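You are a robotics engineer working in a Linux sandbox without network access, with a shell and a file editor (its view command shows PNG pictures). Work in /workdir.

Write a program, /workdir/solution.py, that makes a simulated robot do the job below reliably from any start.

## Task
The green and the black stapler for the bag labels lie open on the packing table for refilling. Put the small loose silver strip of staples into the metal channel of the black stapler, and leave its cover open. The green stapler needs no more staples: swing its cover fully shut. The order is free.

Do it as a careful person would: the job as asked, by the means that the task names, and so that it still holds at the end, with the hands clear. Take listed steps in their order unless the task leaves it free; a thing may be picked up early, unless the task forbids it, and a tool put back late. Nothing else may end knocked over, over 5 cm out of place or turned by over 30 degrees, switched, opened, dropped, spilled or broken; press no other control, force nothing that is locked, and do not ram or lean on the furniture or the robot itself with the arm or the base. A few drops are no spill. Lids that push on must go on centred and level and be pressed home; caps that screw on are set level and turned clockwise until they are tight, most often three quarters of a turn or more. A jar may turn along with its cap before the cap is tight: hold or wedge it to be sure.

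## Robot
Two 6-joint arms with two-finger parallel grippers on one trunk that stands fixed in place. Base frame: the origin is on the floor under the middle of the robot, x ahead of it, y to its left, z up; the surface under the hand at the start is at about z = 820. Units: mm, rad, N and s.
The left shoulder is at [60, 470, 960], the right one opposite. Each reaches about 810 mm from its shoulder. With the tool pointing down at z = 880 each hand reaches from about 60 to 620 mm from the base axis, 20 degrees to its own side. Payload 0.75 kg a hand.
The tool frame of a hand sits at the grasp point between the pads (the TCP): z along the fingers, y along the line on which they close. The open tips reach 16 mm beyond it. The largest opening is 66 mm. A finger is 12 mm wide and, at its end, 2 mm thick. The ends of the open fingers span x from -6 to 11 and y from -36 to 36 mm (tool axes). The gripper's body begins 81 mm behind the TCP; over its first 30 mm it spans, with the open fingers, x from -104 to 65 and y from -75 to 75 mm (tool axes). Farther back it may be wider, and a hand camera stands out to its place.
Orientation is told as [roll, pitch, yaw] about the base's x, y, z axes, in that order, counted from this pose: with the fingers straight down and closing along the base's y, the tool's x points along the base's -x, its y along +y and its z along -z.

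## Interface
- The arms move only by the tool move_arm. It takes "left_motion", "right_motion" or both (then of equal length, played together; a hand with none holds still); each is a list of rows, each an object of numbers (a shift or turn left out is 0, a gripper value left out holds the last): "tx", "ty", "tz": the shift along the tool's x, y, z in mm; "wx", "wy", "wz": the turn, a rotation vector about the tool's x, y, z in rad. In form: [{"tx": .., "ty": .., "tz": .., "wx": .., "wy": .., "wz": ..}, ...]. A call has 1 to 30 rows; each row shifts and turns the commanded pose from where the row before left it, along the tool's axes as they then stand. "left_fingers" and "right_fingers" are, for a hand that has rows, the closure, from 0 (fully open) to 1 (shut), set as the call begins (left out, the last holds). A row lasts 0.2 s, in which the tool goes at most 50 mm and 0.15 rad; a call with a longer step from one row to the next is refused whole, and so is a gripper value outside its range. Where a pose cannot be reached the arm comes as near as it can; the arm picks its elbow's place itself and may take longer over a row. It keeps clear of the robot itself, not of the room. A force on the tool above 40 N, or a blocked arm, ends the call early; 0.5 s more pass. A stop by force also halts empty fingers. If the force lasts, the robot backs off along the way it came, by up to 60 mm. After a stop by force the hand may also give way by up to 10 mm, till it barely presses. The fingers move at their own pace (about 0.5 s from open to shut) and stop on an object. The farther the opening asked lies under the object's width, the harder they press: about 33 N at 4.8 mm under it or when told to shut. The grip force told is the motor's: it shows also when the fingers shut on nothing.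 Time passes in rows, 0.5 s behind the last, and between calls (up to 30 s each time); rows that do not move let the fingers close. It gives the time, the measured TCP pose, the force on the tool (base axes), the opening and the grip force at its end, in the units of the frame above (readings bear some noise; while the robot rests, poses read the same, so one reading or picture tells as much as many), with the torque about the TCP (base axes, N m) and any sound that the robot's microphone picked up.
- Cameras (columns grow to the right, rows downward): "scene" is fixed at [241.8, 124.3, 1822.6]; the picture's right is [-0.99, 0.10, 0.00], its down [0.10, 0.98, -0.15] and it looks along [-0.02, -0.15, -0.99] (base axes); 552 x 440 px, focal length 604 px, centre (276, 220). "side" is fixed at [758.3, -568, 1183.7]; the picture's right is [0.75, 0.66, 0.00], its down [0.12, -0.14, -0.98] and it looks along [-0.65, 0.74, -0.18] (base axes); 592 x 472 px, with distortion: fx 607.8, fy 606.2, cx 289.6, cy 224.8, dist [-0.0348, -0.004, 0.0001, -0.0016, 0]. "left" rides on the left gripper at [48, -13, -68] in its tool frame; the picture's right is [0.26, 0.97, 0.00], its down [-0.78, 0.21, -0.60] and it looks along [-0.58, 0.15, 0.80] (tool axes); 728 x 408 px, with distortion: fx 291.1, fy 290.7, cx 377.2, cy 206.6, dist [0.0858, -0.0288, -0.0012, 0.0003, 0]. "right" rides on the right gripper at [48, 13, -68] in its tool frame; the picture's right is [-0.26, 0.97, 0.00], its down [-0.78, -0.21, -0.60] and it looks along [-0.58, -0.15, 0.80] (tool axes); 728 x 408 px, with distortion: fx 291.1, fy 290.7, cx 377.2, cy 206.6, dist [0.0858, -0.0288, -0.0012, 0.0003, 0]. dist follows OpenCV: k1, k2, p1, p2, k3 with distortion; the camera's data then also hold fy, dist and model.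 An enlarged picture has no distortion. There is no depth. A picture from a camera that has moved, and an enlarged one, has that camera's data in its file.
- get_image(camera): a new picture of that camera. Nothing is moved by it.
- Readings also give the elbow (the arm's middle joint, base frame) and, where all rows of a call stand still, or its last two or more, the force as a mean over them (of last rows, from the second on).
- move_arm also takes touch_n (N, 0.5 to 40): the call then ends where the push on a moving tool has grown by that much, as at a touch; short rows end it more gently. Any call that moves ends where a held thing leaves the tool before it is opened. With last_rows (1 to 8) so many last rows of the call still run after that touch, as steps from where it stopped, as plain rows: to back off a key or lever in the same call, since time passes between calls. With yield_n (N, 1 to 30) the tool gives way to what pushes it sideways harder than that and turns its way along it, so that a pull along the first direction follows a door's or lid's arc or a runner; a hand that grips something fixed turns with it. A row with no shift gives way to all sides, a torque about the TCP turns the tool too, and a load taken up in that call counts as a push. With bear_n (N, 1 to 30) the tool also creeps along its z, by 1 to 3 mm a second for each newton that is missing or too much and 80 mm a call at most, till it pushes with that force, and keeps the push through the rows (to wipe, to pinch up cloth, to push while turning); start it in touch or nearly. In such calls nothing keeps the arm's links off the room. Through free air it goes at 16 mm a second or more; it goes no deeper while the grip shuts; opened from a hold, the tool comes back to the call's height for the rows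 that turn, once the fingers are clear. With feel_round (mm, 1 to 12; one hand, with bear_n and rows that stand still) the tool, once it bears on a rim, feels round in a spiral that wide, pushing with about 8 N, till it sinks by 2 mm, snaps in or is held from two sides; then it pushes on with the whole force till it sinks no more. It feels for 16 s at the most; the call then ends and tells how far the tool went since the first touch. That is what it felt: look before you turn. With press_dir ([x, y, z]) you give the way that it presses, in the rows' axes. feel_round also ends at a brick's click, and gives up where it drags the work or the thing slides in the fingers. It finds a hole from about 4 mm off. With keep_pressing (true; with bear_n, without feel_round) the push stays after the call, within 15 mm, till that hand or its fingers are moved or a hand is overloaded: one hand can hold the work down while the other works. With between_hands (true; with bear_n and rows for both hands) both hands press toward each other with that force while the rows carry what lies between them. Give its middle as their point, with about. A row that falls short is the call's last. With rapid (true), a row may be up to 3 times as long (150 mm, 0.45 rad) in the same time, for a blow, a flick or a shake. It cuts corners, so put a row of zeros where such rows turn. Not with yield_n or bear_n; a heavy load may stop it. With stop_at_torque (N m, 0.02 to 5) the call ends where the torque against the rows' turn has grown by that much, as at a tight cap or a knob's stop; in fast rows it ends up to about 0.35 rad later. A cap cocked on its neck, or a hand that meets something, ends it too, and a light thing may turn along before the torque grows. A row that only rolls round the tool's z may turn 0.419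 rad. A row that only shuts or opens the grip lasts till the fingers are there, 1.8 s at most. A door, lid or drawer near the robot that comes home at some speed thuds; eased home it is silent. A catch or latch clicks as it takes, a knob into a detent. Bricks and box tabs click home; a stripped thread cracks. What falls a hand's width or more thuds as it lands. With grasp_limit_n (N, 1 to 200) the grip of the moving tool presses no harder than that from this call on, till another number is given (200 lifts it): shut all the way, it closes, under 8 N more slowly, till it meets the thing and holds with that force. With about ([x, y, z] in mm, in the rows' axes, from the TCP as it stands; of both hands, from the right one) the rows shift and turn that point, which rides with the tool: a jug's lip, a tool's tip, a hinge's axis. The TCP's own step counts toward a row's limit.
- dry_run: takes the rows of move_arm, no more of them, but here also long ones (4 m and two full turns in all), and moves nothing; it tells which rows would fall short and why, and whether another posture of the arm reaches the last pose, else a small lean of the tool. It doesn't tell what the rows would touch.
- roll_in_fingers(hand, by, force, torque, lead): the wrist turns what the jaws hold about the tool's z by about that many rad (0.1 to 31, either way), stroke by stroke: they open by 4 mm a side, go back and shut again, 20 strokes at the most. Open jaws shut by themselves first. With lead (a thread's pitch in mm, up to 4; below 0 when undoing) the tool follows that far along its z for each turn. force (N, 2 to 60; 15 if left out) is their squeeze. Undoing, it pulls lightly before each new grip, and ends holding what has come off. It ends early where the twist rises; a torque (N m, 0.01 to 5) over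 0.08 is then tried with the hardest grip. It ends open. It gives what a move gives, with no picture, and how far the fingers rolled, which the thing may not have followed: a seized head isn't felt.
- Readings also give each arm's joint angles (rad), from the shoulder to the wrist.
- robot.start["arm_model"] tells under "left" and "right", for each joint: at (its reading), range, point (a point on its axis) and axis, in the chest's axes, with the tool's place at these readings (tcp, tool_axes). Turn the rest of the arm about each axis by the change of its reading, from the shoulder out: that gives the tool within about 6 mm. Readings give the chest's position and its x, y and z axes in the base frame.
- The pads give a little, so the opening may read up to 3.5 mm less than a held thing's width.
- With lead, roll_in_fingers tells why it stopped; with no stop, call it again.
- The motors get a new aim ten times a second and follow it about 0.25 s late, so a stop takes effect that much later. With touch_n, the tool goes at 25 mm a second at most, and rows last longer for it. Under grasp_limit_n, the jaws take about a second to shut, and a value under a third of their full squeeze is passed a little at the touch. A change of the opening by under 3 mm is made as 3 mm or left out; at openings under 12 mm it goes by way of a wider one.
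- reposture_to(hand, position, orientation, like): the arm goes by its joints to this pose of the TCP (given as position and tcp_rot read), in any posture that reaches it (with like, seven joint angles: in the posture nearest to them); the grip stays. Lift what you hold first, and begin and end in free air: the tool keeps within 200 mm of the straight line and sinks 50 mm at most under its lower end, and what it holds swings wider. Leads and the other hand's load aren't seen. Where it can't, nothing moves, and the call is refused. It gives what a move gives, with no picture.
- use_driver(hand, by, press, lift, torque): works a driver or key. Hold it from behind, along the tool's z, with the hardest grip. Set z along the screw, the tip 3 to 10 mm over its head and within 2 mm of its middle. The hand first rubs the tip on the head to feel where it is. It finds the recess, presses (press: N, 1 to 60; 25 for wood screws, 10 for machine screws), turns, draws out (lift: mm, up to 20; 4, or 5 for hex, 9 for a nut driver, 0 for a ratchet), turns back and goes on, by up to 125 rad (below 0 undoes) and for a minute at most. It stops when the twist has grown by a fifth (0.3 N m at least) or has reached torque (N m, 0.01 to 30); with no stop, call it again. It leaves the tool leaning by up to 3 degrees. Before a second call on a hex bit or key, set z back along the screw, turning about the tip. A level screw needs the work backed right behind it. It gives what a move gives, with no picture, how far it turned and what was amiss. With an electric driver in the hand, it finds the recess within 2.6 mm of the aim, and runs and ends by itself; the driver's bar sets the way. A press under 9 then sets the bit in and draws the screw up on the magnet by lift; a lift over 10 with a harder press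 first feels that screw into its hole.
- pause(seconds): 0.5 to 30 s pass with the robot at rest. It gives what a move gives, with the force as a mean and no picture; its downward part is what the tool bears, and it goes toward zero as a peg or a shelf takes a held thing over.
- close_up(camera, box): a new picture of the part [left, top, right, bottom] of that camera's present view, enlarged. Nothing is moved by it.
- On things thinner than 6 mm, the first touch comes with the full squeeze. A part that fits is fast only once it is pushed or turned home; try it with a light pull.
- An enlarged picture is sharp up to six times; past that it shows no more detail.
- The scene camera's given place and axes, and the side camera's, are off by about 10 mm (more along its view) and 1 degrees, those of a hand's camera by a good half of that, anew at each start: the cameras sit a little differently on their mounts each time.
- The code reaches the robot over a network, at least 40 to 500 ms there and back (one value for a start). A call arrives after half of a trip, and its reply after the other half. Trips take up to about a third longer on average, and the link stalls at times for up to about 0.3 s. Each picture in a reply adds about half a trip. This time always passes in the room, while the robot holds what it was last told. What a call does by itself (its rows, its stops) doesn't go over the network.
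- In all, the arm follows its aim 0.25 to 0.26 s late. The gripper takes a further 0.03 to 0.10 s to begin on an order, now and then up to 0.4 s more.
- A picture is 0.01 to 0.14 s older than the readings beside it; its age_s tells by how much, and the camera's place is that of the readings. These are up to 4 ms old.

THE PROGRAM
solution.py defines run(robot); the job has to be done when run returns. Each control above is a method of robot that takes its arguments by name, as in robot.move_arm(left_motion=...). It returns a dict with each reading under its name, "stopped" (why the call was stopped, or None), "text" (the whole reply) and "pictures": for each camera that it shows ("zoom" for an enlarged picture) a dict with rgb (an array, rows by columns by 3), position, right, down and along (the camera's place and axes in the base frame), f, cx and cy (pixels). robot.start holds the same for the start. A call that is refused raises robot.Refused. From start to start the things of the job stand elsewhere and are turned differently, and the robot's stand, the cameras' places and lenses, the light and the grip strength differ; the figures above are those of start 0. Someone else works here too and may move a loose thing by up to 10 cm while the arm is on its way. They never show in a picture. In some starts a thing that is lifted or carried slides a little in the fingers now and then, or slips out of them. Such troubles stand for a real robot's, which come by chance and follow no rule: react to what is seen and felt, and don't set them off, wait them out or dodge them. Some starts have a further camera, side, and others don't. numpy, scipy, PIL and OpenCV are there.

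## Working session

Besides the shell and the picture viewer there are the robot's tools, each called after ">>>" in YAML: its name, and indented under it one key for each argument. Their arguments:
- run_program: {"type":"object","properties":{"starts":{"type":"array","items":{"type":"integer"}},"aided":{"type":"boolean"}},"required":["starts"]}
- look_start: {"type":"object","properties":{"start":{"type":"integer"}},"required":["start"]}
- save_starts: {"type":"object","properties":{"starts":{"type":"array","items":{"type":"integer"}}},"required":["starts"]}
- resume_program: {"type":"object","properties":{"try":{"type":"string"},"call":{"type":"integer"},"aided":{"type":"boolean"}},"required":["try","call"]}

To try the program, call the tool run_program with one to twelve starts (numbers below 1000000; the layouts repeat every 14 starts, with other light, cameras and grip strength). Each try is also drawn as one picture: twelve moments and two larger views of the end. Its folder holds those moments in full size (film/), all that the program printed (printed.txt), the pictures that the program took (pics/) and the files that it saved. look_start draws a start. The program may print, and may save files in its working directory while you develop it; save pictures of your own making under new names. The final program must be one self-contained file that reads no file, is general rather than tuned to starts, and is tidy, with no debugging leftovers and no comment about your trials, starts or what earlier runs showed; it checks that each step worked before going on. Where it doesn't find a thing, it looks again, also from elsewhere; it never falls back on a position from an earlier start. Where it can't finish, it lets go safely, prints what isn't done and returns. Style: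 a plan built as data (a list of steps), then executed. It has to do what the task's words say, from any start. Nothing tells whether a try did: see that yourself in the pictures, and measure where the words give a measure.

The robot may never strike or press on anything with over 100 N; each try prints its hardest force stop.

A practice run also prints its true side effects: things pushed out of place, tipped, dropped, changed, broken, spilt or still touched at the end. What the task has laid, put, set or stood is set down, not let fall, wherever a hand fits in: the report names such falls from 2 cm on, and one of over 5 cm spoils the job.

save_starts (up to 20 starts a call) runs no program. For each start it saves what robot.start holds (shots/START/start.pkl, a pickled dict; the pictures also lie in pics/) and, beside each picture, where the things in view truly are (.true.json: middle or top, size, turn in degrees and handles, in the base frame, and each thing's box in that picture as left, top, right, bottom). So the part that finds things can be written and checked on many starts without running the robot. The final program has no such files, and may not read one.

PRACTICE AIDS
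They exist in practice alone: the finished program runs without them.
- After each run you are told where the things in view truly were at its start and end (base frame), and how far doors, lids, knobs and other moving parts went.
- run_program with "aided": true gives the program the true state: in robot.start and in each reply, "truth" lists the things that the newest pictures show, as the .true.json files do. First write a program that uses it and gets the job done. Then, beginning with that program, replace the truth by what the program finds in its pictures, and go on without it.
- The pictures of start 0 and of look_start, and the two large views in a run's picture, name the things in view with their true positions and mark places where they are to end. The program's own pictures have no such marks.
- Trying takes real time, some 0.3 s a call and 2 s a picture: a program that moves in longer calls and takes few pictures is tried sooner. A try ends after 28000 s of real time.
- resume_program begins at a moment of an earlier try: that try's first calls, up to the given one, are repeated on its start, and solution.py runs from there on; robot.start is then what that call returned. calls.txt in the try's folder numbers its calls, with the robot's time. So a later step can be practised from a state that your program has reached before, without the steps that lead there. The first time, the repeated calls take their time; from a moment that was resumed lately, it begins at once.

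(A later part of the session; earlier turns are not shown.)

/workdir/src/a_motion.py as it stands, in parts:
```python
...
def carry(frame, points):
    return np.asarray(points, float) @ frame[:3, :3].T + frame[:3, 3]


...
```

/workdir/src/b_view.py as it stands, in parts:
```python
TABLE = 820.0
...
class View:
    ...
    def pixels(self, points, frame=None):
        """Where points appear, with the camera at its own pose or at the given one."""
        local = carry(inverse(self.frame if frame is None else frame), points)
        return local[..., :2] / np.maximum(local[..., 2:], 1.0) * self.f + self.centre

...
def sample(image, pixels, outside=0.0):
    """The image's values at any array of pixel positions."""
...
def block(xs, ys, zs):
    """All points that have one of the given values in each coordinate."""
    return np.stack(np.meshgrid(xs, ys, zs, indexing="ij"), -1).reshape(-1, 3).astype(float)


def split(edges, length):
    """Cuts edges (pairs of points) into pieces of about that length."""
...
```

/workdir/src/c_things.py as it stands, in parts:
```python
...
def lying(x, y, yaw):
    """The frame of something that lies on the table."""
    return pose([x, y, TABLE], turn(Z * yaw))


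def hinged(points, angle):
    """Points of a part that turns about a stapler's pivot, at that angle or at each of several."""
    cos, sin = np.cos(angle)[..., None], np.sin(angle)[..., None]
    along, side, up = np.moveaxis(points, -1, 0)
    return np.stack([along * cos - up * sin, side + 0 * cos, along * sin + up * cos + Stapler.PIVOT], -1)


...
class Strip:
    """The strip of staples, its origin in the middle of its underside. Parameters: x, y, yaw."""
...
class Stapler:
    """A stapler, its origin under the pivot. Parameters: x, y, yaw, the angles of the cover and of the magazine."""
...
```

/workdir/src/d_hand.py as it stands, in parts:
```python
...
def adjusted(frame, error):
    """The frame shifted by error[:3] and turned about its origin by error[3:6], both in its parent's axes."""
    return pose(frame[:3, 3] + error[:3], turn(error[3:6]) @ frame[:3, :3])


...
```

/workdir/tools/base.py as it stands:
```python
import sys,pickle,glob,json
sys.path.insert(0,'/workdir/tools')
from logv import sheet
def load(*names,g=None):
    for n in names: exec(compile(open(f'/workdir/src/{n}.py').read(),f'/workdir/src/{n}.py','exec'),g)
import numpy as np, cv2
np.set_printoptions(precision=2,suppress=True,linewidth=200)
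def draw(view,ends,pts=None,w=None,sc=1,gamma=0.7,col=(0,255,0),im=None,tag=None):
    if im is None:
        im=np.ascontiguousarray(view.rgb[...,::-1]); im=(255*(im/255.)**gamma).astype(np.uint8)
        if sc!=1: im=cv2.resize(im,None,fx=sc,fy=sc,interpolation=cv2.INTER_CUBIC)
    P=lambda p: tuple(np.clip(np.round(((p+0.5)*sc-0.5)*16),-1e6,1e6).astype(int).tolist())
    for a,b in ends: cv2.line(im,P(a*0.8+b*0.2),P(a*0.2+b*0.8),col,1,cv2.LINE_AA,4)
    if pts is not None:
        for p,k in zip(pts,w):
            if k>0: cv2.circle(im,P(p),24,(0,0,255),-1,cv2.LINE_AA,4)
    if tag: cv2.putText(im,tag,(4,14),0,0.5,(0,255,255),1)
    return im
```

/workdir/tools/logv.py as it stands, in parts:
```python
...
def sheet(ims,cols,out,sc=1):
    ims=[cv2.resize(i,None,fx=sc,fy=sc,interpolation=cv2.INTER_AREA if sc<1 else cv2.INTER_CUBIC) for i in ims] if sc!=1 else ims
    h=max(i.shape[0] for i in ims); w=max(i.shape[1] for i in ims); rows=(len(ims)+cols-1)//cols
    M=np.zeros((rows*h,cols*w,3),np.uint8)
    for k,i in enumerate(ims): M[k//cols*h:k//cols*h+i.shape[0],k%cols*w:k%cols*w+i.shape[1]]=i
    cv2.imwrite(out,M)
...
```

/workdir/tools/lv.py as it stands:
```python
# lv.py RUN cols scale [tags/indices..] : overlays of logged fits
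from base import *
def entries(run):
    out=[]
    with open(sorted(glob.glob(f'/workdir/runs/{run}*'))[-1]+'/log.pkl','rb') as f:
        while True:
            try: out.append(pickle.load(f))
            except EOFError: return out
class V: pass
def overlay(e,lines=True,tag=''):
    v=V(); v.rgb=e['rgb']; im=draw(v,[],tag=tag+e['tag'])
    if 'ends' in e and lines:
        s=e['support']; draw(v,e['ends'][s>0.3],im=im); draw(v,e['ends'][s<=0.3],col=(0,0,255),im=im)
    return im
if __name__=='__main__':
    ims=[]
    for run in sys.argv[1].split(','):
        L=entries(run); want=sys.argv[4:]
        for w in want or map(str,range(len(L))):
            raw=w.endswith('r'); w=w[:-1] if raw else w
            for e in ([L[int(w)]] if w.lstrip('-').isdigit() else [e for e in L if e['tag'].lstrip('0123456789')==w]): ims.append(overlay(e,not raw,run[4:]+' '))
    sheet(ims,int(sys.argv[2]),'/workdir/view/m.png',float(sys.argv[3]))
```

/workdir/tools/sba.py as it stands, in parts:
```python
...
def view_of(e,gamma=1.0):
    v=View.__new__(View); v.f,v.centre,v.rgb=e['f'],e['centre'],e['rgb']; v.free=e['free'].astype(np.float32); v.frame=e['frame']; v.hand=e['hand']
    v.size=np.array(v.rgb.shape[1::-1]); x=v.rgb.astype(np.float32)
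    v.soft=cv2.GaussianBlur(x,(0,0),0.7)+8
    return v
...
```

>>> run_program:
  starts: [5,13,3,10]

```text
start 5: the program ran to its end; ended at 230 s after 169 calls; force stops 0; side effects: none; picture: runs/019_start5/film.png
truly, at the start (base frame, mm): staple strip middle [366.0, 218.0, 822.0], turned -89.0 degrees; black stapler staple channel top [382.0, 28.0, 848.0], turned -45.0 degrees; green stapler cover middle [300.0, -120.0, 865.0], turned to 125.0 degrees (shut 4.0, open 125.0); black stapler cover middle [295.0, 115.0, 872.0], turned to 125.0 degrees (shut 4.0, open 125.0); black stapler magazine middle [372.0, 38.0, 845.0], turned to 14.0 degrees (shut 14.0, open 0.0); green stapler magazine middle [365.0, -185.0, 843.0], turned to 14.0 degrees (shut 14.0, open 0.0); black stapler middle [369.0, 41.0, 835.0], turned -45.0 degrees; green stapler middle [362.0, -182.0, 835.0], turned -45.0 degrees; paper label middle [482.0, 48.0, 820.0], its own corners [[470.0, 16.0, 820.0], [500.0, 19.0, 820.0], [494.0, 80.0, 820.0], [464.0, 77.0, 820.0]], 100% lying open; sweet bun middle [514.0, 131.0, 839.0]; sweet bun middle [513.0, 188.0, 838.0]; sweet bun middle [571.0, 129.0, 839.0]; open film bag middle [571.0, 157.0, 835.0]; sweet bun middle [571.0, 187.0, 839.0]; paper label middle [532.0, 262.0, 821.0], its own corners [[498.0, 258.0, 821.0], [514.0, 233.0, 820.0], [566.0, 266.0, 820.0], [550.0, 291.0, 821.0]], 100% lying open; paper label middle [493.0, 305.0, 821.0], its own corners [[492.0, 339.0, 821.0], [465.0, 325.0, 821.0], [494.0, 270.0, 820.0], [521.0, 285.0, 820.0]], 100% lying open
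truly, at the end (base frame, mm): staple strip middle [370.0, 33.0, 848.0], turned -47.0 degrees; black stapler staple channel top [379.0, 25.0, 848.0], turned -47.0 degrees; green stapler cover middle [300.0, -120.0, 865.0], turned to 125.0 degrees (shut 4.0, open 125.0); paper label middle [486.0, 368.0, 820.0], its own corners [[452.0, 365.0, 820.0], [467.0, 339.0, 820.0], [520.0, 370.0, 820.0], [505.0, 396.0, 820.0]], 100% lying open; paper label middle [490.0, 350.0, 820.0], its own corners [[457.0, 341.0, 820.0], [476.0, 318.0, 820.0], [523.0, 358.0, 820.0], [504.0, 381.0, 821.0]], 100% lying open; paper label middle [482.0, 322.0, 820.0], its own corners [[475.0, 356.0, 821.0], [451.0, 337.0, 820.0], [489.0, 288.0, 820.0], [513.0, 307.0, 820.0]], 100% lying open; paper label middle [498.0, 326.0, 821.0], its own corners [[502.0, 292.0, 821.0], [527.0, 308.0, 821.0], [494.0, 360.0, 821.0], [469.0, 344.0, 821.0]], 100% lying open; paper label middle [518.0, 332.0, 820.0], its own corners [[518.0, 297.0, 820.0], [545.0, 311.0, 820.0], [518.0, 366.0, 821.0], [491.0, 353.0, 821.0]], 100% lying open; paper label middle [493.0, 305.0, 821.0], its own corners [[492.0, 339.0, 821.0], [465.0, 325.0, 821.0], [494.0, 270.0, 820.0], [521.0, 285.0, 820.0]], 100% lying open; foil wrapper middle [418.0, -514.0, 708.0], its own corners [[369.0, -487.0, 700.0], [379.0, -553.0, 700.0], [467.0, -535.0, 701.0], [459.0, -477.0, 700.0]], 90% lying open; paper label middle [508.0, 296.0, 821.0], its own corners [[475.0, 285.0, 821.0], [496.0, 264.0, 820.0], [541.0, 307.0, 820.0], [520.0, 328.0, 821.0]], 100% lying open; green stapler magazine middle [365.0, -185.0, 843.0], turned to 14.0 degrees (shut 14.0, open 0.0); labelled bun bag middle [588.0, -322.0, 856.0], turned -120.0 degrees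; paper label middle [526.0, 278.0, 821.0], its own corners [[493.0, 269.0, 821.0], [512.0, 246.0, 820.0], [559.0, 286.0, 820.0], [540.0, 309.0, 821.0]], 100% lying open
truly, parts that move: green stapler cover turns from 4 (shut) to 125 (open) degrees: 125 at the start, 125 to 125 on the way, 125 at the end; black stapler cover turns from 4 (shut) to 125 (open) degrees: 125 at the start, 125 to 125 on the way, 125 at the end; black stapler magazine turns from 14 (shut) to 0 (open) degrees: 14 at the start, 13.3 to 14 on the way, 14 at the end; green stapler magazine turns from 14 (shut) to 0 (open) degrees: 14 at the start, 14 to 14 on the way, 14 at the end
pinch_cover: the fingers didn't close on the cover
pinch_cover: the fingers didn't close on the cover
pinch_cover: the fingers didn't close on the cover
pinch_cover: the fingers didn't close on the cover
pinch_cover: the fingers didn't close on the cover
pinch_cover: the fingers didn't close on the cover
carry_strip: the left arm was stopped in row 13 (left hand): the held thing left the tool
check_strip: the black stapler isn't where it was
Not done: shut the green stapler
Done: put the strip into the black stapler

start 13: the program ran to its end; ended at 247 s after 162 calls; force stops 0; side effects: none; picture: runs/019_start13/film.png
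truly, at the start (base frame, mm): staple strip middle [266.0, 259.0, 822.0], turned -109.0 degrees; black stapler staple channel top [382.0, 28.0, 848.0], turned -45.0 degrees; green stapler cover middle [300.0, -120.0, 865.0], turned to 125.0 degrees (shut 4.0, open 125.0); black stapler cover middle [295.0, 115.0, 872.0], turned to 125.0 degrees (shut 4.0, open 125.0); black stapler magazine middle [372.0, 38.0, 845.0], turned to 14.0 degrees (shut 14.0, open 0.0); green stapler magazine middle [365.0, -185.0, 843.0], turned to 14.0 degrees (shut 14.0, open 0.0); black stapler middle [369.0, 41.0, 835.0], turned -45.0 degrees; green stapler middle [362.0, -182.0, 835.0], turned -45.0 degrees; paper label middle [482.0, 48.0, 820.0], its own corners [[470.0, 16.0, 820.0], [500.0, 19.0, 820.0], [494.0, 80.0, 820.0], [464.0, 77.0, 820.0]], 100% lying open; sweet bun middle [514.0, 131.0, 839.0]; sweet bun middle [513.0, 188.0, 838.0]; sweet bun middle [571.0, 129.0, 839.0]; open film bag middle [571.0, 157.0, 835.0]; sweet bun middle [571.0, 187.0, 839.0]; paper label middle [532.0, 262.0, 821.0], its own corners [[498.0, 258.0, 821.0], [514.0, 233.0, 820.0], [566.0, 266.0, 820.0], [550.0, 291.0, 821.0]], 100% lying open; paper label middle [493.0, 305.0, 821.0], its own corners [[492.0, 339.0, 821.0], [465.0, 325.0, 821.0], [494.0, 270.0, 820.0], [521.0, 285.0, 820.0]], 100% lying open
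truly, at the end (base frame, mm): staple strip middle [371.0, 34.0, 847.0], turned 133.0 degrees; black stapler staple channel top [380.0, 25.0, 848.0], turned -46.0 degrees; green stapler cover middle [302.0, -118.0, 865.0], turned to 125.0 degrees (shut 4.0, open 125.0); paper label middle [486.0, 368.0, 820.0], its own corners [[452.0, 365.0, 820.0], [467.0, 339.0, 820.0], [520.0, 370.0, 820.0], [505.0, 396.0, 820.0]], 100% lying open; sweet bun middle [560.0, 542.0, 839.0]; paper label middle [490.0, 350.0, 820.0], its own corners [[457.0, 341.0, 820.0], [476.0, 318.0, 820.0], [523.0, 358.0, 820.0], [504.0, 381.0, 821.0]], 100% lying open; sweet bun middle [497.0, 719.0, 839.0]; paper label middle [482.0, 322.0, 820.0], its own corners [[475.0, 356.0, 821.0], [451.0, 337.0, 820.0], [489.0, 288.0, 820.0], [513.0, 307.0, 820.0]], 100% lying open; paper label middle [498.0, 326.0, 821.0], its own corners [[502.0, 292.0, 821.0], [527.0, 308.0, 821.0], [494.0, 360.0, 821.0], [469.0, 344.0, 821.0]], 100% lying open; paper label middle [518.0, 332.0, 820.0], its own corners [[518.0, 297.0, 820.0], [545.0, 311.0, 820.0], [518.0, 366.0, 821.0], [491.0, 353.0, 821.0]], 100% lying open; paper label middle [493.0, 305.0, 821.0], its own corners [[492.0, 339.0, 821.0], [465.0, 325.0, 821.0], [494.0, 270.0, 820.0], [521.0, 285.0, 820.0]], 100% lying open; foil wrapper middle [418.0, -514.0, 708.0], its own corners [[369.0, -487.0, 700.0], [379.0, -553.0, 700.0], [467.0, -535.0, 701.0], [459.0, -477.0, 700.0]], 90% lying open; paper label middle [508.0, 296.0, 821.0], its own corners [[475.0, 285.0, 821.0], [496.0, 264.0, 820.0], [541.0, 307.0, 820.0], [520.0, 328.0, 821.0]], 100% lying open; sweet bun middle [616.0, 547.0, 839.0]; open film bag middle [614.0, 577.0, 835.0]; green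 stapler magazine middle [367.0, -184.0, 843.0], turned to 14.0 degrees (shut 14.0, open 0.0)
truly, parts that move: green stapler cover turns from 4 (shut) to 125 (open) degrees: 125 at the start, 125 to 125 on the way, 125 at the end; black stapler cover turns from 4 (shut) to 125 (open) degrees: 125 at the start, 125 to 125 on the way, 125 at the end; black stapler magazine turns from 14 (shut) to 0 (open) degrees: 14 at the start, 13.4 to 14 on the way, 14 at the end; green stapler magazine turns from 14 (shut) to 0 (open) degrees: 14 at the start, 14 to 14 on the way, 14 at the end
survey: the green stapler isn't where it was
pinch_cover: the fingers didn't close on the cover
pinch_cover: the fingers didn't close on the cover
pinch_cover: the fingers didn't close on the cover
pinch_cover: the fingers didn't close on the cover
pinch_cover: the fingers didn't close on the cover
carry_strip: the left arm was stopped in row 10 (left hand): the held thing left the tool
Not done: shut the green stapler
Done: put the strip into the black stapler

start 3: the program ran to its end; ended at 165 s after 128 calls; force stops 0; side effects: none; picture: runs/019_start3/film.png
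truly, at the start (base frame, mm): staple strip middle [446.0, 44.0, 822.0], turned 143.0 degrees; black stapler staple channel top [432.0, -22.0, 848.0], turned -45.0 degrees; green stapler cover middle [350.0, -170.0, 865.0], turned to 125.0 degrees (shut 4.0, open 125.0); green stapler magazine middle [415.0, -235.0, 843.0], turned to 14.0 degrees (shut 14.0, open 0.0); green stapler middle [412.0, -232.0, 835.0], turned -45.0 degrees; sweet bun middle [610.0, 492.0, 839.0]; sweet bun middle [603.0, 550.0, 839.0]; paper label middle [536.0, 318.0, 820.0], its own corners [[502.0, 315.0, 820.0], [517.0, 289.0, 820.0], [570.0, 320.0, 820.0], [555.0, 346.0, 820.0]], 100% lying open; paper label middle [540.0, 300.0, 820.0], its own corners [[507.0, 291.0, 820.0], [526.0, 268.0, 820.0], [573.0, 308.0, 820.0], [554.0, 331.0, 821.0]], 100% lying open; sweet bun middle [547.0, 669.0, 839.0]; paper label middle [532.0, 272.0, 820.0], its own corners [[525.0, 306.0, 821.0], [501.0, 287.0, 820.0], [539.0, 238.0, 820.0], [563.0, 257.0, 820.0]], 100% lying open; paper label middle [548.0, 276.0, 821.0], its own corners [[552.0, 242.0, 821.0], [577.0, 258.0, 821.0], [544.0, 310.0, 821.0], [519.0, 294.0, 821.0]], 100% lying open; sweet bun middle [666.0, 497.0, 839.0]; open film bag middle [664.0, 527.0, 835.0]; paper label middle [568.0, 282.0, 820.0], its own corners [[568.0, 247.0, 820.0], [595.0, 261.0, 820.0], [568.0, 316.0, 821.0], [541.0, 303.0, 821.0]], 100% lying open; sweet bun middle [659.0, 555.0, 838.0]
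truly, at the end (base frame, mm): staple strip middle [426.0, -15.0, 848.0], turned 134.0 degrees; black stapler staple channel top [432.0, -22.0, 848.0], turned -45.0 degrees; green stapler cover middle [350.0, -170.0, 865.0], turned to 125.0 degrees (shut 4.0, open 125.0); sweet bun middle [547.0, 669.0, 839.0]; sweet bun middle [603.0, 550.0, 839.0]; green stapler magazine middle [415.0, -235.0, 843.0], turned to 14.0 degrees (shut 14.0, open 0.0); sweet bun middle [610.0, 492.0, 839.0]; sweet bun middle [547.0, 726.0, 839.0]; green stapler middle [412.0, -232.0, 835.0], turned -45.0 degrees; paper label middle [536.0, 318.0, 820.0], its own corners [[502.0, 315.0, 820.0], [517.0, 289.0, 820.0], [570.0, 320.0, 820.0], [555.0, 346.0, 820.0]], 100% lying open; label drawer middle [462.0, 610.0, 725.0], slid to 0.0 (shut 0.0, open 300.0); sweet bun middle [604.0, 670.0, 839.0]; paper label middle [540.0, 300.0, 820.0], its own corners [[507.0, 291.0, 820.0], [526.0, 268.0, 820.0], [573.0, 308.0, 820.0], [554.0, 331.0, 821.0]], 100% lying open; open film bag middle [577.0, 727.0, 835.0]; foil wrapper middle [468.0, -564.0, 708.0], its own corners [[419.0, -537.0, 700.0], [429.0, -603.0, 700.0], [517.0, -585.0, 701.0], [509.0, -527.0, 700.0]], 90% lying open; paper label middle [532.0, 272.0, 820.0], its own corners [[525.0, 306.0, 821.0], [501.0, 287.0, 820.0], [539.0, 238.0, 820.0], [563.0, 257.0, 820.0]], 100% lying open
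truly, parts that move: green stapler cover turns from 4 (shut) to 125 (open) degrees: 125 at the start, 125 to 125 on the way, 125 at the end; green stapler magazine turns from 14 (shut) to 0 (open) degrees: 14 at the start, 14 to 14 on the way, 14 at the end; black stapler magazine turns from 14 (shut) to 0 (open) degrees: 14 at the start, 13.9 to 14 on the way, 14 at the end; label drawer slides from 0 (shut) to 300 (open) mm: 0 at the start, 0 to 0 on the way, 0 at the end; black stapler cover turns from 4 (shut) to 125 (open) degrees: 125 at the start, 125 to 125 on the way, 125 at the end; staple drawer slides from 0 (shut) to 300 (open) mm: 0 at the start, 0 to 0 on the way, 0 at the end
pinch_cover: the fingers didn't close on the cover
pinch_cover: the fingers didn't close on the cover
pinch_cover: the fingers didn't close on the cover
pinch_cover: the fingers didn't close on the cover
pinch_cover: the fingers didn't close on the cover
pinch_cover: the fingers didn't close on the cover
Not done: shut the green stapler
Done: put the strip into the black stapler

start 10: the program ran to its end; ended at 174 s after 121 calls; force stops 0; side effects: none; picture: runs/019_start10/film.png
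truly, at the start (base frame, mm): staple strip middle [415.0, 228.0, 822.0], turned -100.0 degrees; black stapler staple channel top [432.0, -72.0, 848.0], turned -45.0 degrees; green stapler cover middle [350.0, -220.0, 865.0], turned to 125.0 degrees (shut 4.0, open 125.0); green stapler magazine middle [415.0, -285.0, 843.0], turned to 14.0 degrees (shut 14.0, open 0.0); green stapler middle [412.0, -282.0, 835.0], turned -45.0 degrees; sweet bun middle [603.0, 500.0, 839.0]; sweet bun middle [547.0, 619.0, 839.0]; sweet bun middle [610.0, 442.0, 839.0]; black stapler magazine middle [422.0, -62.0, 845.0], turned to 14.0 degrees (shut 14.0, open 0.0); black stapler middle [419.0, -59.0, 835.0], turned -45.0 degrees; black stapler cover middle [345.0, 15.0, 872.0], turned to 125.0 degrees (shut 4.0, open 125.0); sweet bun middle [547.0, 676.0, 839.0]; sweet bun middle [604.0, 620.0, 839.0]; sweet bun middle [659.0, 505.0, 838.0]; paper label middle [536.0, 268.0, 820.0], its own corners [[502.0, 265.0, 820.0], [517.0, 239.0, 820.0], [570.0, 270.0, 820.0], [555.0, 296.0, 820.0]], 100% lying open; open film bag middle [664.0, 477.0, 835.0]
truly, at the end (base frame, mm): staple strip middle [422.0, -62.0, 847.0], turned -41.0 degrees; black stapler staple channel top [432.0, -72.0, 848.0], turned -45.0 degrees; green stapler cover middle [350.0, -220.0, 865.0], turned to 125.0 degrees (shut 4.0, open 125.0); green stapler magazine middle [415.0, -285.0, 843.0], turned to 14.0 degrees (shut 14.0, open 0.0); green stapler middle [412.0, -282.0, 835.0], turned -45.0 degrees; sweet bun middle [603.0, 500.0, 839.0]; open film bag middle [577.0, 677.0, 835.0]; sweet bun middle [610.0, 442.0, 839.0]; sweet bun middle [604.0, 620.0, 839.0]; labelled bun bag middle [638.0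, -422.0, 856.0], turned -120.0 degrees
truly, parts that move: green stapler cover turns from 4 (shut) to 125 (open) degrees: 125 at the start, 125 to 125 on the way, 125 at the end; green stapler magazine turns from 14 (shut) to 0 (open) degrees: 14 at the start, 14 to 14 on the way, 14 at the end; black stapler magazine turns from 14 (shut) to 0 (open) degrees: 14 at the start, 13.9 to 14 on the way, 14 at the end; black stapler cover turns from 4 (shut) to 125 (open) degrees: 125 at the start, 125 to 125 on the way, 125 at the end; staple drawer slides from 0 (shut) to 300 (open) mm: 0 at the start, 0 to 0 on the way, 0 at the end
pinch_cover: the fingers didn't close on the cover
pinch_cover: the fingers didn't close on the cover
pinch_cover: the fingers didn't close on the cover
pinch_cover: the fingers didn't close on the cover
pinch_cover: the fingers didn't close on the cover
pinch_cover: the fingers didn't close on the cover
Not done: shut the green stapler
Done: put the strip into the black stapler
```

```bash
cd /workdir; cat runs/019_start5/dev.txt | cut -c1-170 | awk 'NR<16 || NR>42'; grep -n "move_arm" runs/019_start5/calls.txt | sed -n 8,16p
```

```text
> survey
> find
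> overview
  calibrate True [-2.2 -1.3  2.9]
  0g ok 0.93 z1.0 tip=[  1.9  -9.6 190.1] d=[-4.7  0.6 -3.8] e=-3.8 [-0.8  0.1 -0.1] p=[ 328. -142.] [-47.5 138.1  14.1]
  spot green stapler 1.00 
  1g ok 0.95 z2.9 tip=[-37.4 -26.8 197.8] d=[-1.4  2.2  0.5] e=-1.4 [-0.4  0.3  1.8] p=[ 327. -141.] [-45.4 138.3  13.8]
  2g ok 0.90 z2.4 tip=[ 43.4 -16.8 196.6] d=[-4.6 -1.3 -2.2] e=-3.6 [-0.9 -0.1  2. ] p=[ 328. -142.] [-45.1 138.9  13.6]
> pinch_cover
  3g ok 0.89 z2.7 tip=[-98.9   3.6 129.8] d=[0.4 4.4 2. ] e=-1.6 [-1.4 -0.4  2. ] p=[ 329. -142.] [-45.  139.4  13.3]
SETBACK pinch_cover the fingers didn't close on the cover
> let_go
> survey
> pinch_cover
  4g ok 0.82 z2.7 tip=[-96.9   0.3 126.7] d=[0.8 0.2 0.9] e=-0.7 [-1.1 -0.3  1.7] p=[ 329. -142.] [-45.2 139.2  13.4]
  10b ok 0.97 z2.3 tip=[-36.1  -4.5 189.5] d=[-15.4   5.4  -8.2] e=-4.9 [-0.8 -1.7  2. ] p=[330.  79.] [-43.7 139.1  13.9]
  11b ok 0.94 z1.9 tip=[ 48.5   1.5 198.1] d=[2.9 1.  2. ] e=-2.9 [ 0.5 -0.3  2.2] p=[327.  82.] [-44.  137.5  13.9]
> inspect_channel
  12b ok 0.91 z2.1 tip=[ 36.4  -0.6 122.3] d=[-8.6  1.   4.6] e=1.7 [ 0.6 -0.5  2.1] p=[327.  82.] [-44.  137.4  14.2]
  13b ok 0.98 z1.9 tip=[60.  -2.3 75.6] d=[ 3.5 -0.3 -1.3] e=0.4 [1.2 0.3 2. ] p=[326.  81.] [-43.9 137.1  14.6]
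  14b ok 1.00 z1.7 tip=[62.3 -1.5 51.6] d=[ 0.2 -0.2 -1. ] e=-0.6 [1.  0.5 1.7] p=[326.  81.] [-43.9 137.1  14.6]
  15b ok 1.00 z1.7 tip=[62.  -1.3 50.9] d=[ 0.3  0.1 -0.1] e=-0.6 [0.9 0.4 1.7] p=[326.  81.] [-43.9 137.1  14.6]
> find
  17s ok 1.00 z1.0 tip=[ 14.3   6.  176.3] d=[-0.7 -1.2 -3.8] e=-4.4 [1.  0.6 1.7] p=[363. 213.] [91.7]
  spot strip of staples 1.00 
> pick_strip
  grasp [180.   0.   0.]
  18s ok 1.00 z3.9 tip=[ -0.5  -2.2 140.2] d=[ 0.3 -1.4  0.3] e=-2.2 [1.3 0.3 1.6] p=[364. 213.] [91.8]
  grasp [180.   0.   0.]
  19s ok 1.00 z3.1 tip=[-1.9  2.1 57.9] d=[-1.1  2.5  0.6] e=-1.7 [ 1.6 -0.5  1.3] p=[366. 213.] [91.8]
  20s ok 1.00 z3.4 tip=[-0.3  2.1 23.5] d=[0.1 0.7 0.4] e=-1.2 [ 1.6 -0.7  1.2] p=[366. 214.] [91.7]
  21s ok 1.00 z3.6 tip=[-2.1 -1.3  8.9] d=[-0.1  0.  -0.1] e=-1.3 [ 1.7 -0.6  1.2] p=[366. 214.] [91.8]
  22s ok 1.00 z3.7 tip=[-1.5  0.1  1.8] d=[ 0.4 -0.2  0.4] e=-0.9 [ 1.6 -0.5  1.3] p=[366. 214.] [92.]
   23held [ 0.3  1.5 -0.4] 8.0
> carry_strip
    STOP t=153.4 p=[395.8  90.4 857.7] F=2 op=0.0 elbow=1.59 lag=[0 0 0 0 0 0] stopped in row 13 (left hand): the held thing left the tool; the commanded pose is now the 
SETBACK carry_strip the left arm was stopped in row 13 (left hand): the held thing left the tool
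> let_go
> survey
> inspect_channel
  24b ok 0.99 z2.1 tip=[ 42.    2.1 119.5] d=[-0.6  0.4  2.1] e=1.5 [1.1 0.3 2.1] p=[326.  81.] [-43.8 137.1  14.7]
  25b ok 0.98 z1.8 tip=[51.3 -0.3 73.7] d=[-0.9 -0.5 -0.1] e=1.4 [1.2 0.4 2.1] p=[326.  81.] [-43.8 137.1  14.7]
  26b ok 0.98 z1.6 tip=[63.1 -0.8 47.2] d=[ 1.6 -0.4 -1.5] e=-0.1 [1.1 0.6 2. ] p=[326.  81.] [-43.6 137.1  14.7]
  27b ok 0.98 z1.6 tip=[63.3 -0.7 47.1] d=[ 0.   0.1 -0.2] e=-0.2 [1.  0.5 1.9] p=[326.  81.] [-43.7 137.1  14.7]
> find
  spot strip of staples 0.53 29x
> overview
  30s ok 1.00 z1.0 tip=[ 11.7  -5.7 177.7] d=[-1.1 -0.2 -3.7] e=-3.9 [1.1 0.5 1.9] p=[400. 115.] [-224.3]
  spot strip of staples 1.00 
> pick_strip
  grasp [180.   0.   0.]
  31s ok 1.00 z4.0 tip=[  0.4   2.5 141.6] d=[1.1 1.  0. ] e=-2.1 [0.9 0.2 2. ] p=[402. 115.] [-224.1]
  grasp [180.   0.   0.]
  32s ok 1.00 z3.2 tip=[ 1.8  3.3 57.8] d=[0.6 2.  0.7] e=-1.4 [ 1.3 -0.3  1.7] p=[403. 116.] [-224.1]
  33s ok 1.00 z3.4 tip=[ 1.2  1.1 23.3] d=[0.2 0.9 0.2] e=-1.2 [ 1.6 -0.4  1.5] p=[403. 116.] [-224.1]
  34s ok 1.00 z3.6 tip=[-1.   0.3  9. ] d=[ 0.2 -0.1  0.2] e=-1.0 [ 1.6 -0.3  1.4] p=[403. 116.] [-224.2]
  35s ok 1.00 z3.7 tip=[-2.1 -0.1  0.9] d=[ 0.2  0.1 -0.1] e=-1.1 [ 1.6 -0.3  1.4] p=[403. 116.] [-224.2]
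   36held [1.4 0.8 0.8] 8.4
> carry_strip
  37b ok 1.00 z1.6 tip=[62.8 -0.3 42.1] d=[-0.2  0.  -0.1] e=-0.4 [0.9 0.4 1.9] p=[326.  81.] [-43.7 137.1  14.7]
   38held [1.4 0.8 0.8] 8.4
> insert_strip
  39b ok 0.77 z2.2 tip=[63.   0.3 36.2] d=[-0.1  0.  -0.1] e=-0.5 [0.8 0.4 1.8] p=[326.  81.] [-43.7 137.1  14.7]
  40b ok 0.77 z2.1 tip=[63.8  0.2 32.9] d=[ 0.  -0.2 -0.1] e=-0.6 [0.7 0.3 1.8] p=[326.  81.] [-43.7 137.1  14.8]
> check_strip
  41b FAIL 0.22 z1.6 tip=[58.2 -0.6 50.6] d=[0. 0. 0.] e=-0.6 [0.7 0.3 1.8] p=[326.  81.] [-43.7 137.1  14.8]
SETBACK check_strip the black stapler isn't where it was
> let_go
16:16 22.7 s move_arm
17:17 27.9 s move_arm
19:19 30.3 s move_arm
20:20 31.7 s move_arm
21:21 32.5 s move_arm
22:22 33.5 s move_arm
23:23 35.6 s move_arm
24:24 36.4 s move_arm
25:25 38.0 s move_arm
```

```bash
cd /workdir/tools && grep -A3 "STOP\|check_strip" ../runs/019_start13/dev.txt | cut -c1-150; python3 lv.py 019_start13,019_start3,019_start10 3 0.85 emptyAr endAr endBr endCr
```

```text
    STOP t=164.6 p=[312.5 233.  844. ] F=2 op=0.0 elbow=2.17 lag=[0 0 0 0 0 0] stopped in row 10 (left hand): the held thing left the tool; the comman
SETBACK carry_strip the left arm was stopped in row 10 (left hand): the held thing left the tool
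> let_go
> survey
--
> check_strip
  42b ok 0.81 z1.5 tip=[54.2  3.8 43.5] d=[-0.4  2.9 -0.4] e=0.1 [-0.   2.6  4.6] p=[329.  74.] [-43.8 137.9  14.7]
  44b FAIL 0.55 z2.7 tip=[ 59.4 -34.9  69.6] d=[0. 0. 0.] e=0.1 [-0.   2.6  4.6] p=[329.  74.] [-43.8 137.9  14.7]
the black stapler isn't where it was
```

View /workdir/view/m.png

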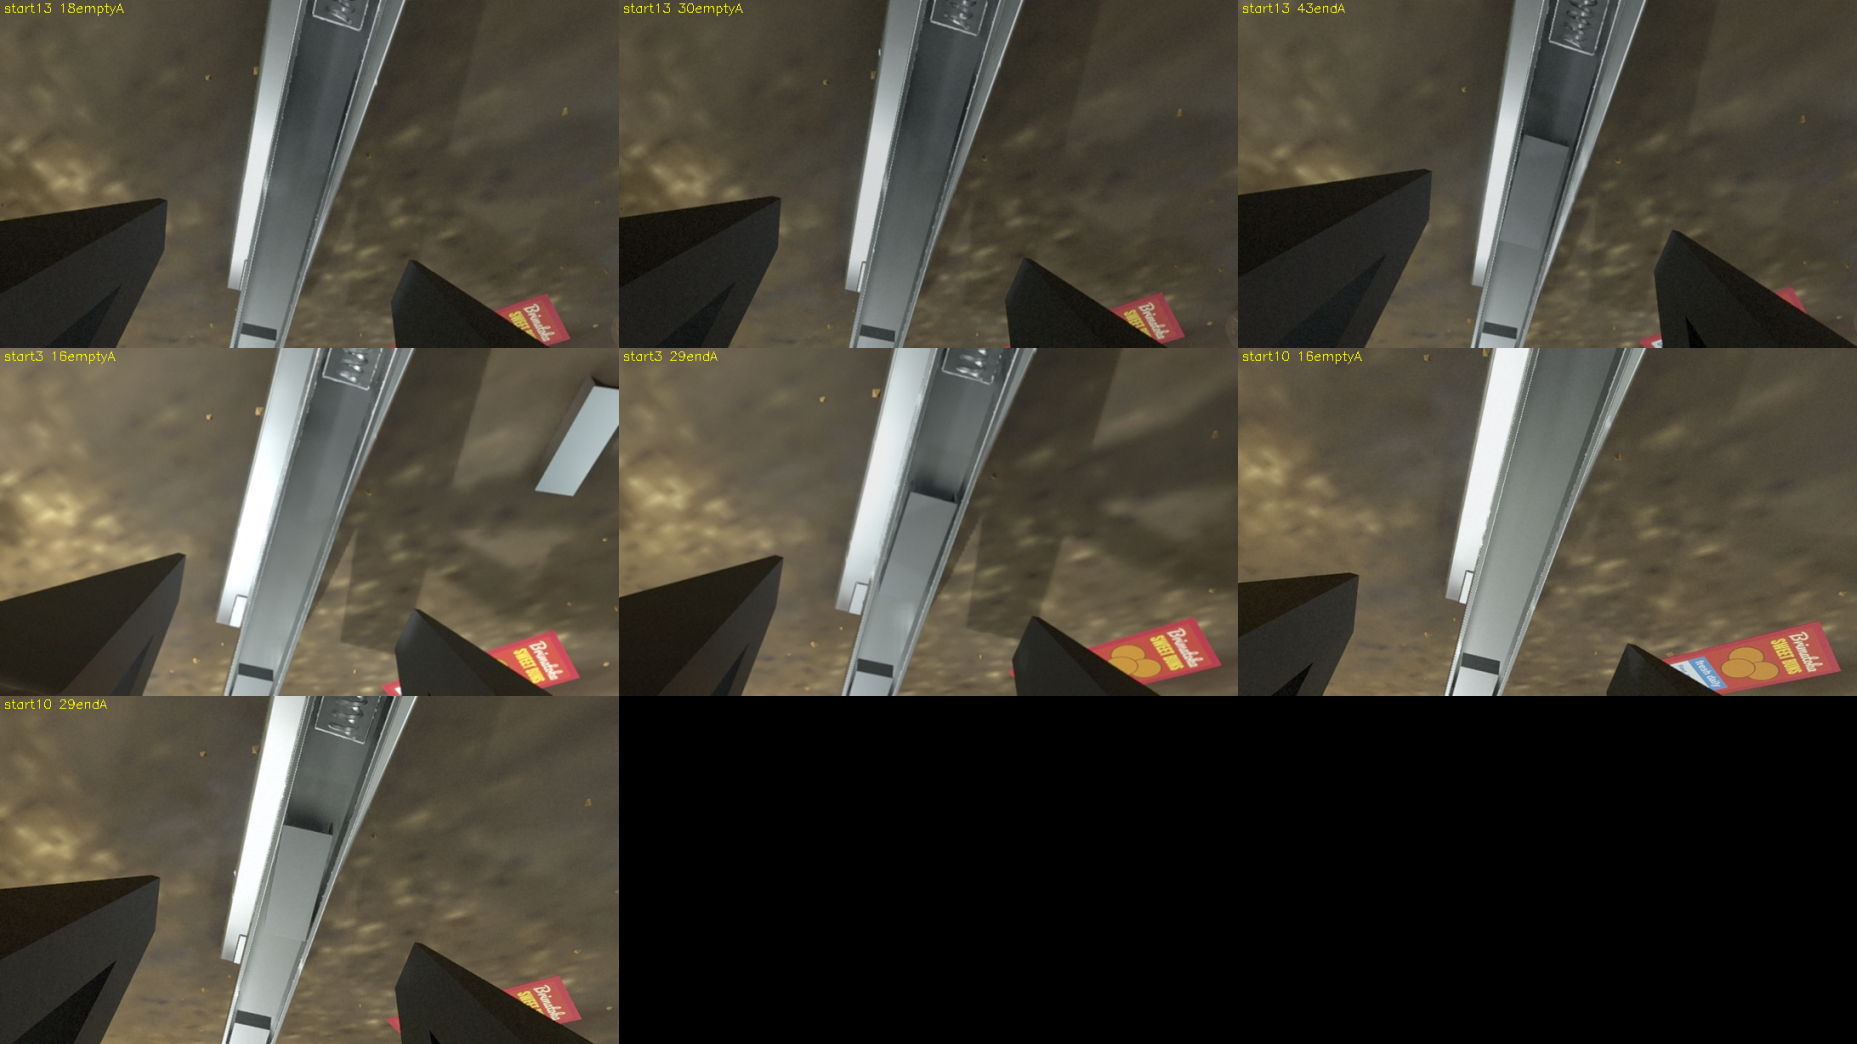

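```bash
cd /workdir/tools && grep -h "[0-9]b ok 0.[78]" ../runs/019_start{5,13,3,10}/dev.txt | cut -c1-60; python3 - <<'EOF'
from lv import *
ims=[]
for run,idx in (('019_start5',(39,40)),('019_start10',(26,27))):
    L=entries(run)
    for i in idx:
        e=L[i]; v=V(); v.rgb=e['rgb']; im=draw(v,[],sc=1.3,tag=e['tag']); s=e['support']
        draw(v,e['ends'][s>0.3],im=im,sc=1.3); draw(v,e['ends'][s<=0.3],col=(0,0,255),im=im,sc=1.3); ims.append(im)
sheet(ims,2,'/workdir/view/m.png',1.0)
EOF
```

```text
  9b ok 0.87 z1.0 tip=[ 45.3  -3.7 205.3] d=[ 9.4 -6.2  6.6]
  39b ok 0.77 z2.2 tip=[63.   0.3 36.2] d=[-0.1  0.  -0.1] e
  40b ok 0.77 z2.1 tip=[63.8  0.2 32.9] d=[ 0.  -0.2 -0.1] e
  40b ok 0.77 z2.0 tip=[61.6 -0.2 36.3] d=[-0.3 -0.3 -0.2] e
  41b ok 0.76 z1.9 tip=[60.4  0.1 32.1] d=[ 0.1 -0.1 -0. ] e
  42b ok 0.81 z1.5 tip=[54.2  3.8 43.5] d=[-0.4  2.9 -0.4] e
  26b ok 0.74 z2.5 tip=[66.3  0.3 37.2] d=[ 0.5  0.3 -0.3] e
  27b ok 0.77 z2.5 tip=[66.9  0.3 33.7] d=[-0.2  0.2 -0.2] e
  9b ok 0.79 z1.0 tip=[  1.8   3.6 188.4] d=[ 8.2 -7.2 -1.1]
  11b ok 0.87 z2.0 tip=[  1.3   9.4 202.4] d=[0.4 0.8 1.9] e
  12b ok 0.82 z2.6 tip=[ 39.9  -0.5 120.1] d=[-1.5  0.8  3.8
  13b ok 0.88 z2.2 tip=[53.2 -0.2 77.4] d=[-0.3 -1.2 -0.3] e
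  26b ok 0.75 z2.2 tip=[61.2  0.2 34.9] d=[-0.3 -0.  -0.1] e
  27b ok 0.72 z2.2 tip=[63.2  0.3 33.6] d=[-0.3 -0.2  0. ] e
```

View /workdir/view/m.png

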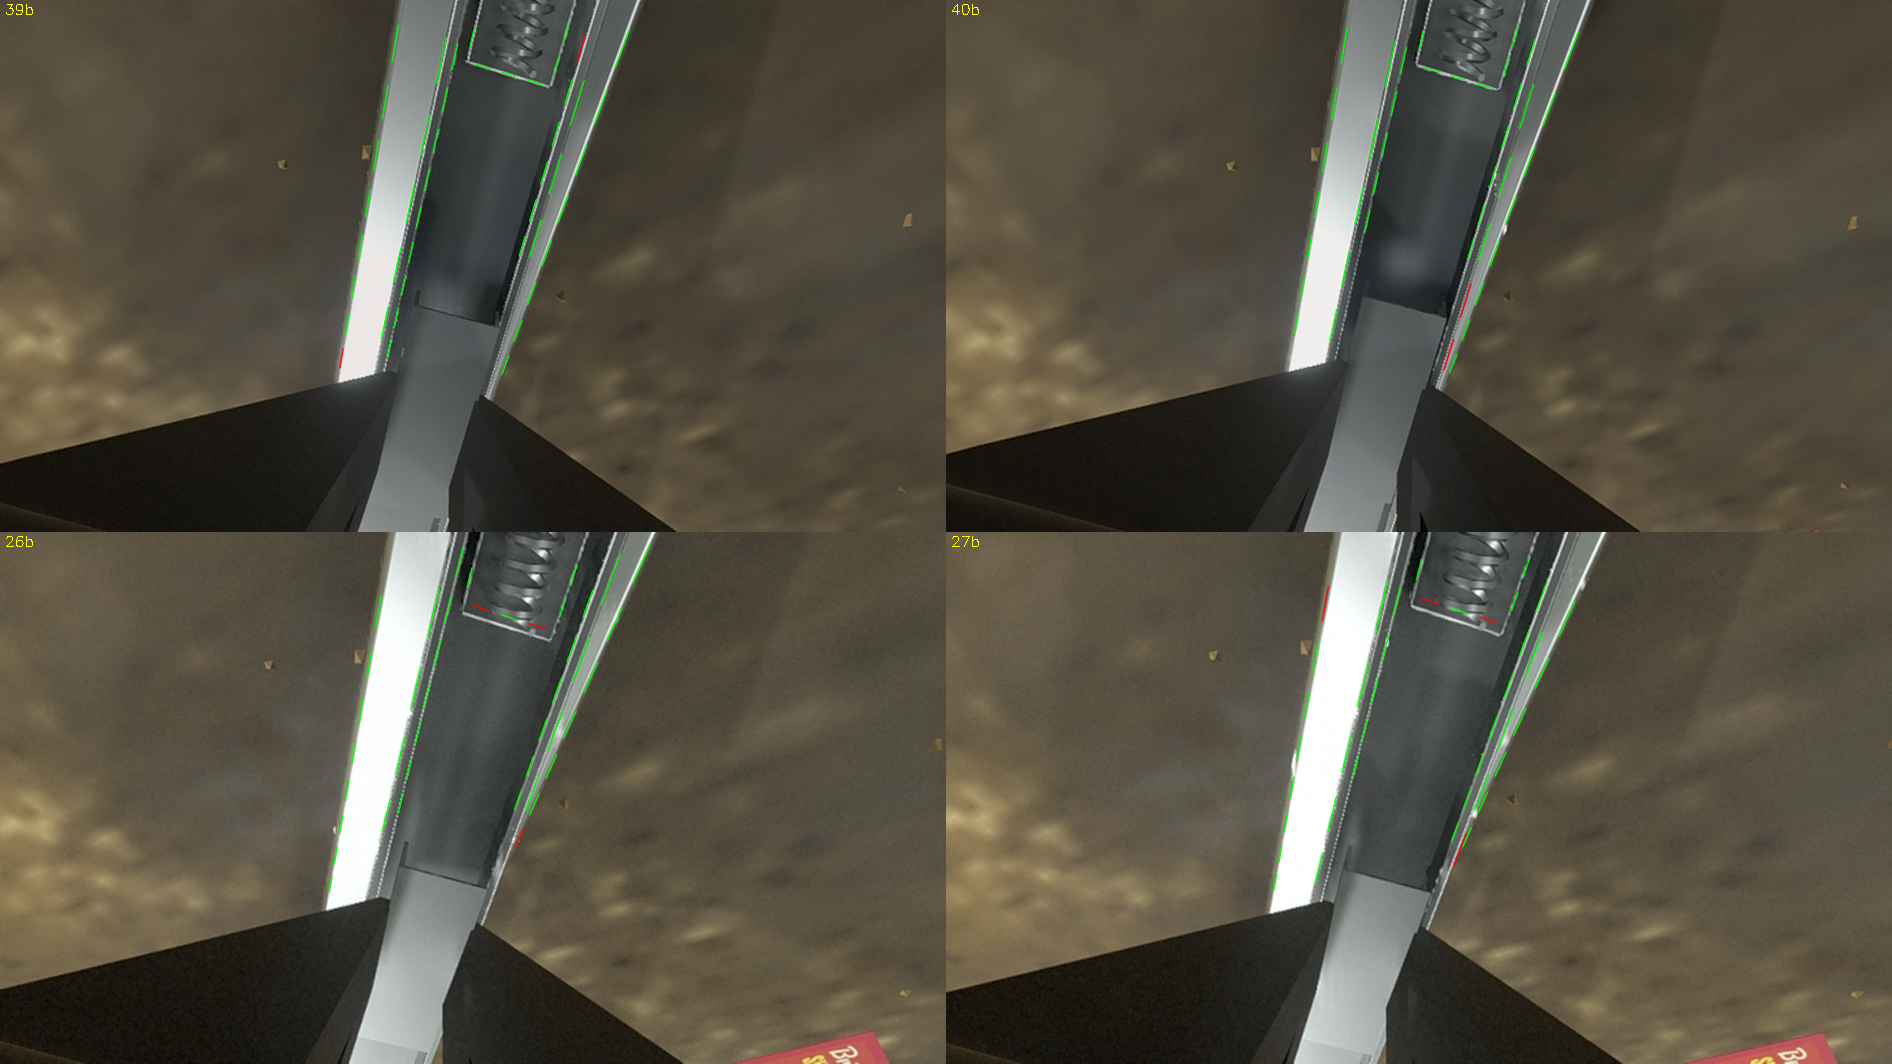

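```bash
cd /workdir/tools && cat > ends.py <<'EOF'
from sba import *
along=np.arange(27,80,0.2)
def profile(v,frame):
    pts=hinged(block(along,np.linspace(-3.2,3.2,9),[Stapler.FLOOR+Strip.HEIGHT]),Stapler.RISE)
    light=np.log(sample(v.soft,v.pixels(carry(frame,pts)),8.).mean(-1)).reshape(len(along),-1)
    step=ndimage.gaussian_filter1d(light,1.5,axis=0,order=1)*1.5*2.5
    return ndimage.maximum_filter1d(step,5,axis=0).min(1),light
ims=[]
for run in sys.argv[1].split(','):
    for e in entries(run):
        t=e['tag'].lstrip('0123456789')
        if 'post' in e and (t in('end','endA','emptyA') or (t=='b' and e['opening']>30 and np.linalg.norm(e['hand'][2,3]-TABLE)<90)):
            x=e['post'][0]; v=view_of(e); v.frame=adjusted(e['hand'],x)@e['mount']
            r,l=profile(v,lying(*x[6:9])); r[along<32]=0
            print(run,e['tag'],f'z={e["hand"][2,3]-TABLE:.0f} max {r.max():.3f} at {along[r.argmax()]:.1f}')
EOF
python3 ends.py 019_start5,019_start13,019_start3,019_start10,017_start3,017_start7
```

```text
019_start5 13b z=75 max 0.020 at 58.6
019_start5 14b z=52 max 0.018 at 67.4
019_start5 15b z=52 max 0.018 at 61.4
019_start5 16emptyA z=51 max 0.022 at 49.8
019_start5 25b z=72 max 0.020 at 51.2
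019_start5 26b z=47 max 0.021 at 59.2
019_start5 27b z=47 max 0.019 at 64.6
019_start5 28emptyA z=47 max 0.021 at 60.2
019_start5 41b z=51 max 0.020 at 51.6
019_start13 15b z=74 max 0.025 at 50.2
019_start13 16b z=49 max 0.023 at 65.2
019_start13 17b z=48 max 0.022 at 58.8
019_start13 18emptyA z=48 max 0.027 at 47.2
019_start13 27b z=72 max 0.019 at 51.0
019_start13 28b z=48 max 0.027 at 58.2
019_start13 29b z=48 max 0.021 at 70.4
019_start13 30emptyA z=47 max 0.025 at 62.0
019_start13 42b z=43 max 0.683 at 47.6
019_start13 43endA z=44 max 0.778 at 47.6
019_start13 44b z=70 max 0.056 at 69.0
019_start3 13b z=79 max 0.017 at 53.0
019_start3 14b z=50 max 0.020 at 40.6
019_start3 15b z=50 max 0.016 at 70.8
019_start3 16emptyA z=49 max 0.017 at 58.2
019_start3 28b z=53 max 0.693 at 50.4
019_start3 29endA z=53 max 0.909 at 50.4
019_start10 13b z=79 max 0.326 at 37.4
019_start10 14b z=56 max 0.247 at 32.2
019_start10 15b z=56 max 0.324 at 32.4
019_start10 16emptyA z=56 max 0.284 at 32.4
019_start10 28b z=47 max 0.873 at 46.0
019_start10 29endA z=47 max 0.870 at 46.0
017_start3 6b z=80 max 0.014 at 44.2
017_start3 7b z=55 max 0.018 at 39.0
017_start3 23b z=50 max 0.325 at 35.6
017_start3 24end z=50 max 0.555 at 40.6
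017_start7 4b z=80 max 0.408 at 34.6
017_start7 5b z=53 max 0.020 at 33.6
017_start7 32b z=44 max 0.724 at 51.0
017_start7 33end z=44 max 0.962 at 51.0
```

```bash
cd /workdir/tools && grep -n "s ok\|FAIL\|SETBACK\|STOP" ../runs/012_start2/dev.txt | cut -c1-140 | tail -14; ls ../runs/012_start2 ../runs/013_start2 ../runs/015_start2
```

```text
9:  6s ok 1.00 z1.0 tip=[-38.5   2.4 177. ] d=[ 0.4  0.7 -3.5] e=[-0.   0.  -7.3] [ 3.5 -0.8 -1.3]+-[1.7 1.5 1.7] p=[312.3 226.6] [-22.7]
11:  7s ok 1.00 z3.8 tip=[-12.9   2.5 136.6] d=[-13.9  -5.1  -3.8] e=[-5.1 -1.5 -9.3] [ 2.5 -4.  -1.1]+-[1.7 1.3 1.9] p=[322.3 224.5] [-21.3
12:  8s ok 1.00 z3.0 tip=[ 8.6  1.1 57.5] d=[ 4.  -1.1  6.4] e=[-1.9 -3.5 -3. ] [ 2.3 -4.7 -1.6]+-[1.6 1.2 1.9] p=[322.3 225. ] [-21.2]
13:  9s ok 1.00 z3.2 tip=[ 5.2  1.3 21. ] d=[ 3.6 -0.2  0.4] e=[ 0.3 -4.7 -2.5] [ 2.5 -4.1 -2. ]+-[1.1 0.8 1.9] p=[321.2 225.3] [-21.2]
14:  10s ok 1.00 z3.4 tip=[1.8 0.8 9.6] d=[ 1.1 -0.2 -0.4] e=[ 0.7 -5.4 -2.9] [ 2.5 -3.6 -2.3]+-[0.9 0.6 1.9] p=[320.7 225.3] [-21.3]
15:  11s ok 1.00 z3.5 tip=[0.3 0.2 2.1] d=[ 0.4 -0.1  0. ] e=[ 0.6 -5.8 -2.9] [ 2.5 -3.3 -2.5]+-[0.8 0.5 1.9] p=[320.3 225.1] [-21.4]
22:  13s FAIL 0.39 z1.0 tip=[-104.8   82.3  180.4] d=[0. 0. 0.] e=[-0.   0.  -3.8] [ 3.5 -0.6 -1.3]+-[1.6 1.7 1.7] p=[189.3 139.1] [-93.7]
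26:  14s ok 1.00 z1.0 tip=[-34.7 -20.  177.9] d=[-0.4  1.7 -2. ] e=[ 0.   0.  -5.9] [ 2.9 -0.4 -1.3]+-[1.6 1.6 1.7] p=[385.5  85.4] [-60.4]
29:  15s ok 0.96 z3.9 tip=[ -8.9  -4.4 144.9] d=[-10.3  -2.6   2.7] e=[-1.7 -1.2 -2.2] [-0.2 -1.9 -0.9]+-[1.6 1.7 1.8] p=[392.   77.4] [-59.
31:  16s ok 0.79 z3.0 tip=[ 6.5 -2.7 52.2] d=[ 6.4 -2.9  1.7] e=[-0.3 -7.5 -0.4] [-1.1 -2.3 -1. ]+-[1.2 1.4 1.8] p=[392.6  78.1] [-59.4]
33:  17s ok 1.00 z3.3 tip=[ 3.2 -1.2 24.5] d=[ 2.9 -1.3  3. ] e=[-0.3 -7.4  2.6] [ 0.9 -2.1 -1.5]+-[0.7 1.1 1.8] p=[392.4  81.3] [-59.6]
38:  18s ok 0.94 z3.4 tip=[1.3 0.8 8.6] d=[ 0.9 -0.6 -1.1] e=[-0.3 -8.   1.5] [ 1.2 -2.  -1.8]+-[0.5 0.8 1.8] p=[392.4  81.8] [-59.6]
44:  19s ok 0.89 z3.6 tip=[1.3 0.1 2. ] d=[ 0.6 -0.6  0.2] e=[-0.4 -8.9  1.7] [ 1.3 -2.1 -2. ]+-[0.4 0.7 1.8] p=[392.5  81.8] [-59.7]
../runs/012_start2:
calls.txt
dev.txt
film
film.png
log.pkl
pics
printed.txt
solution.py

../runs/013_start2:
calls.txt
film
film.png
id.pkl
pics
printed.txt
solution.py

../runs/015_start2:
calls.txt
dev.txt
film
film.png
pics
printed.txt
solution.py
```

```bash
cd /workdir/tools && python3 lv.py 012_start2 3 0.85 15r 16r 17r 18r 19r 9r
```

```text
(no output)
```

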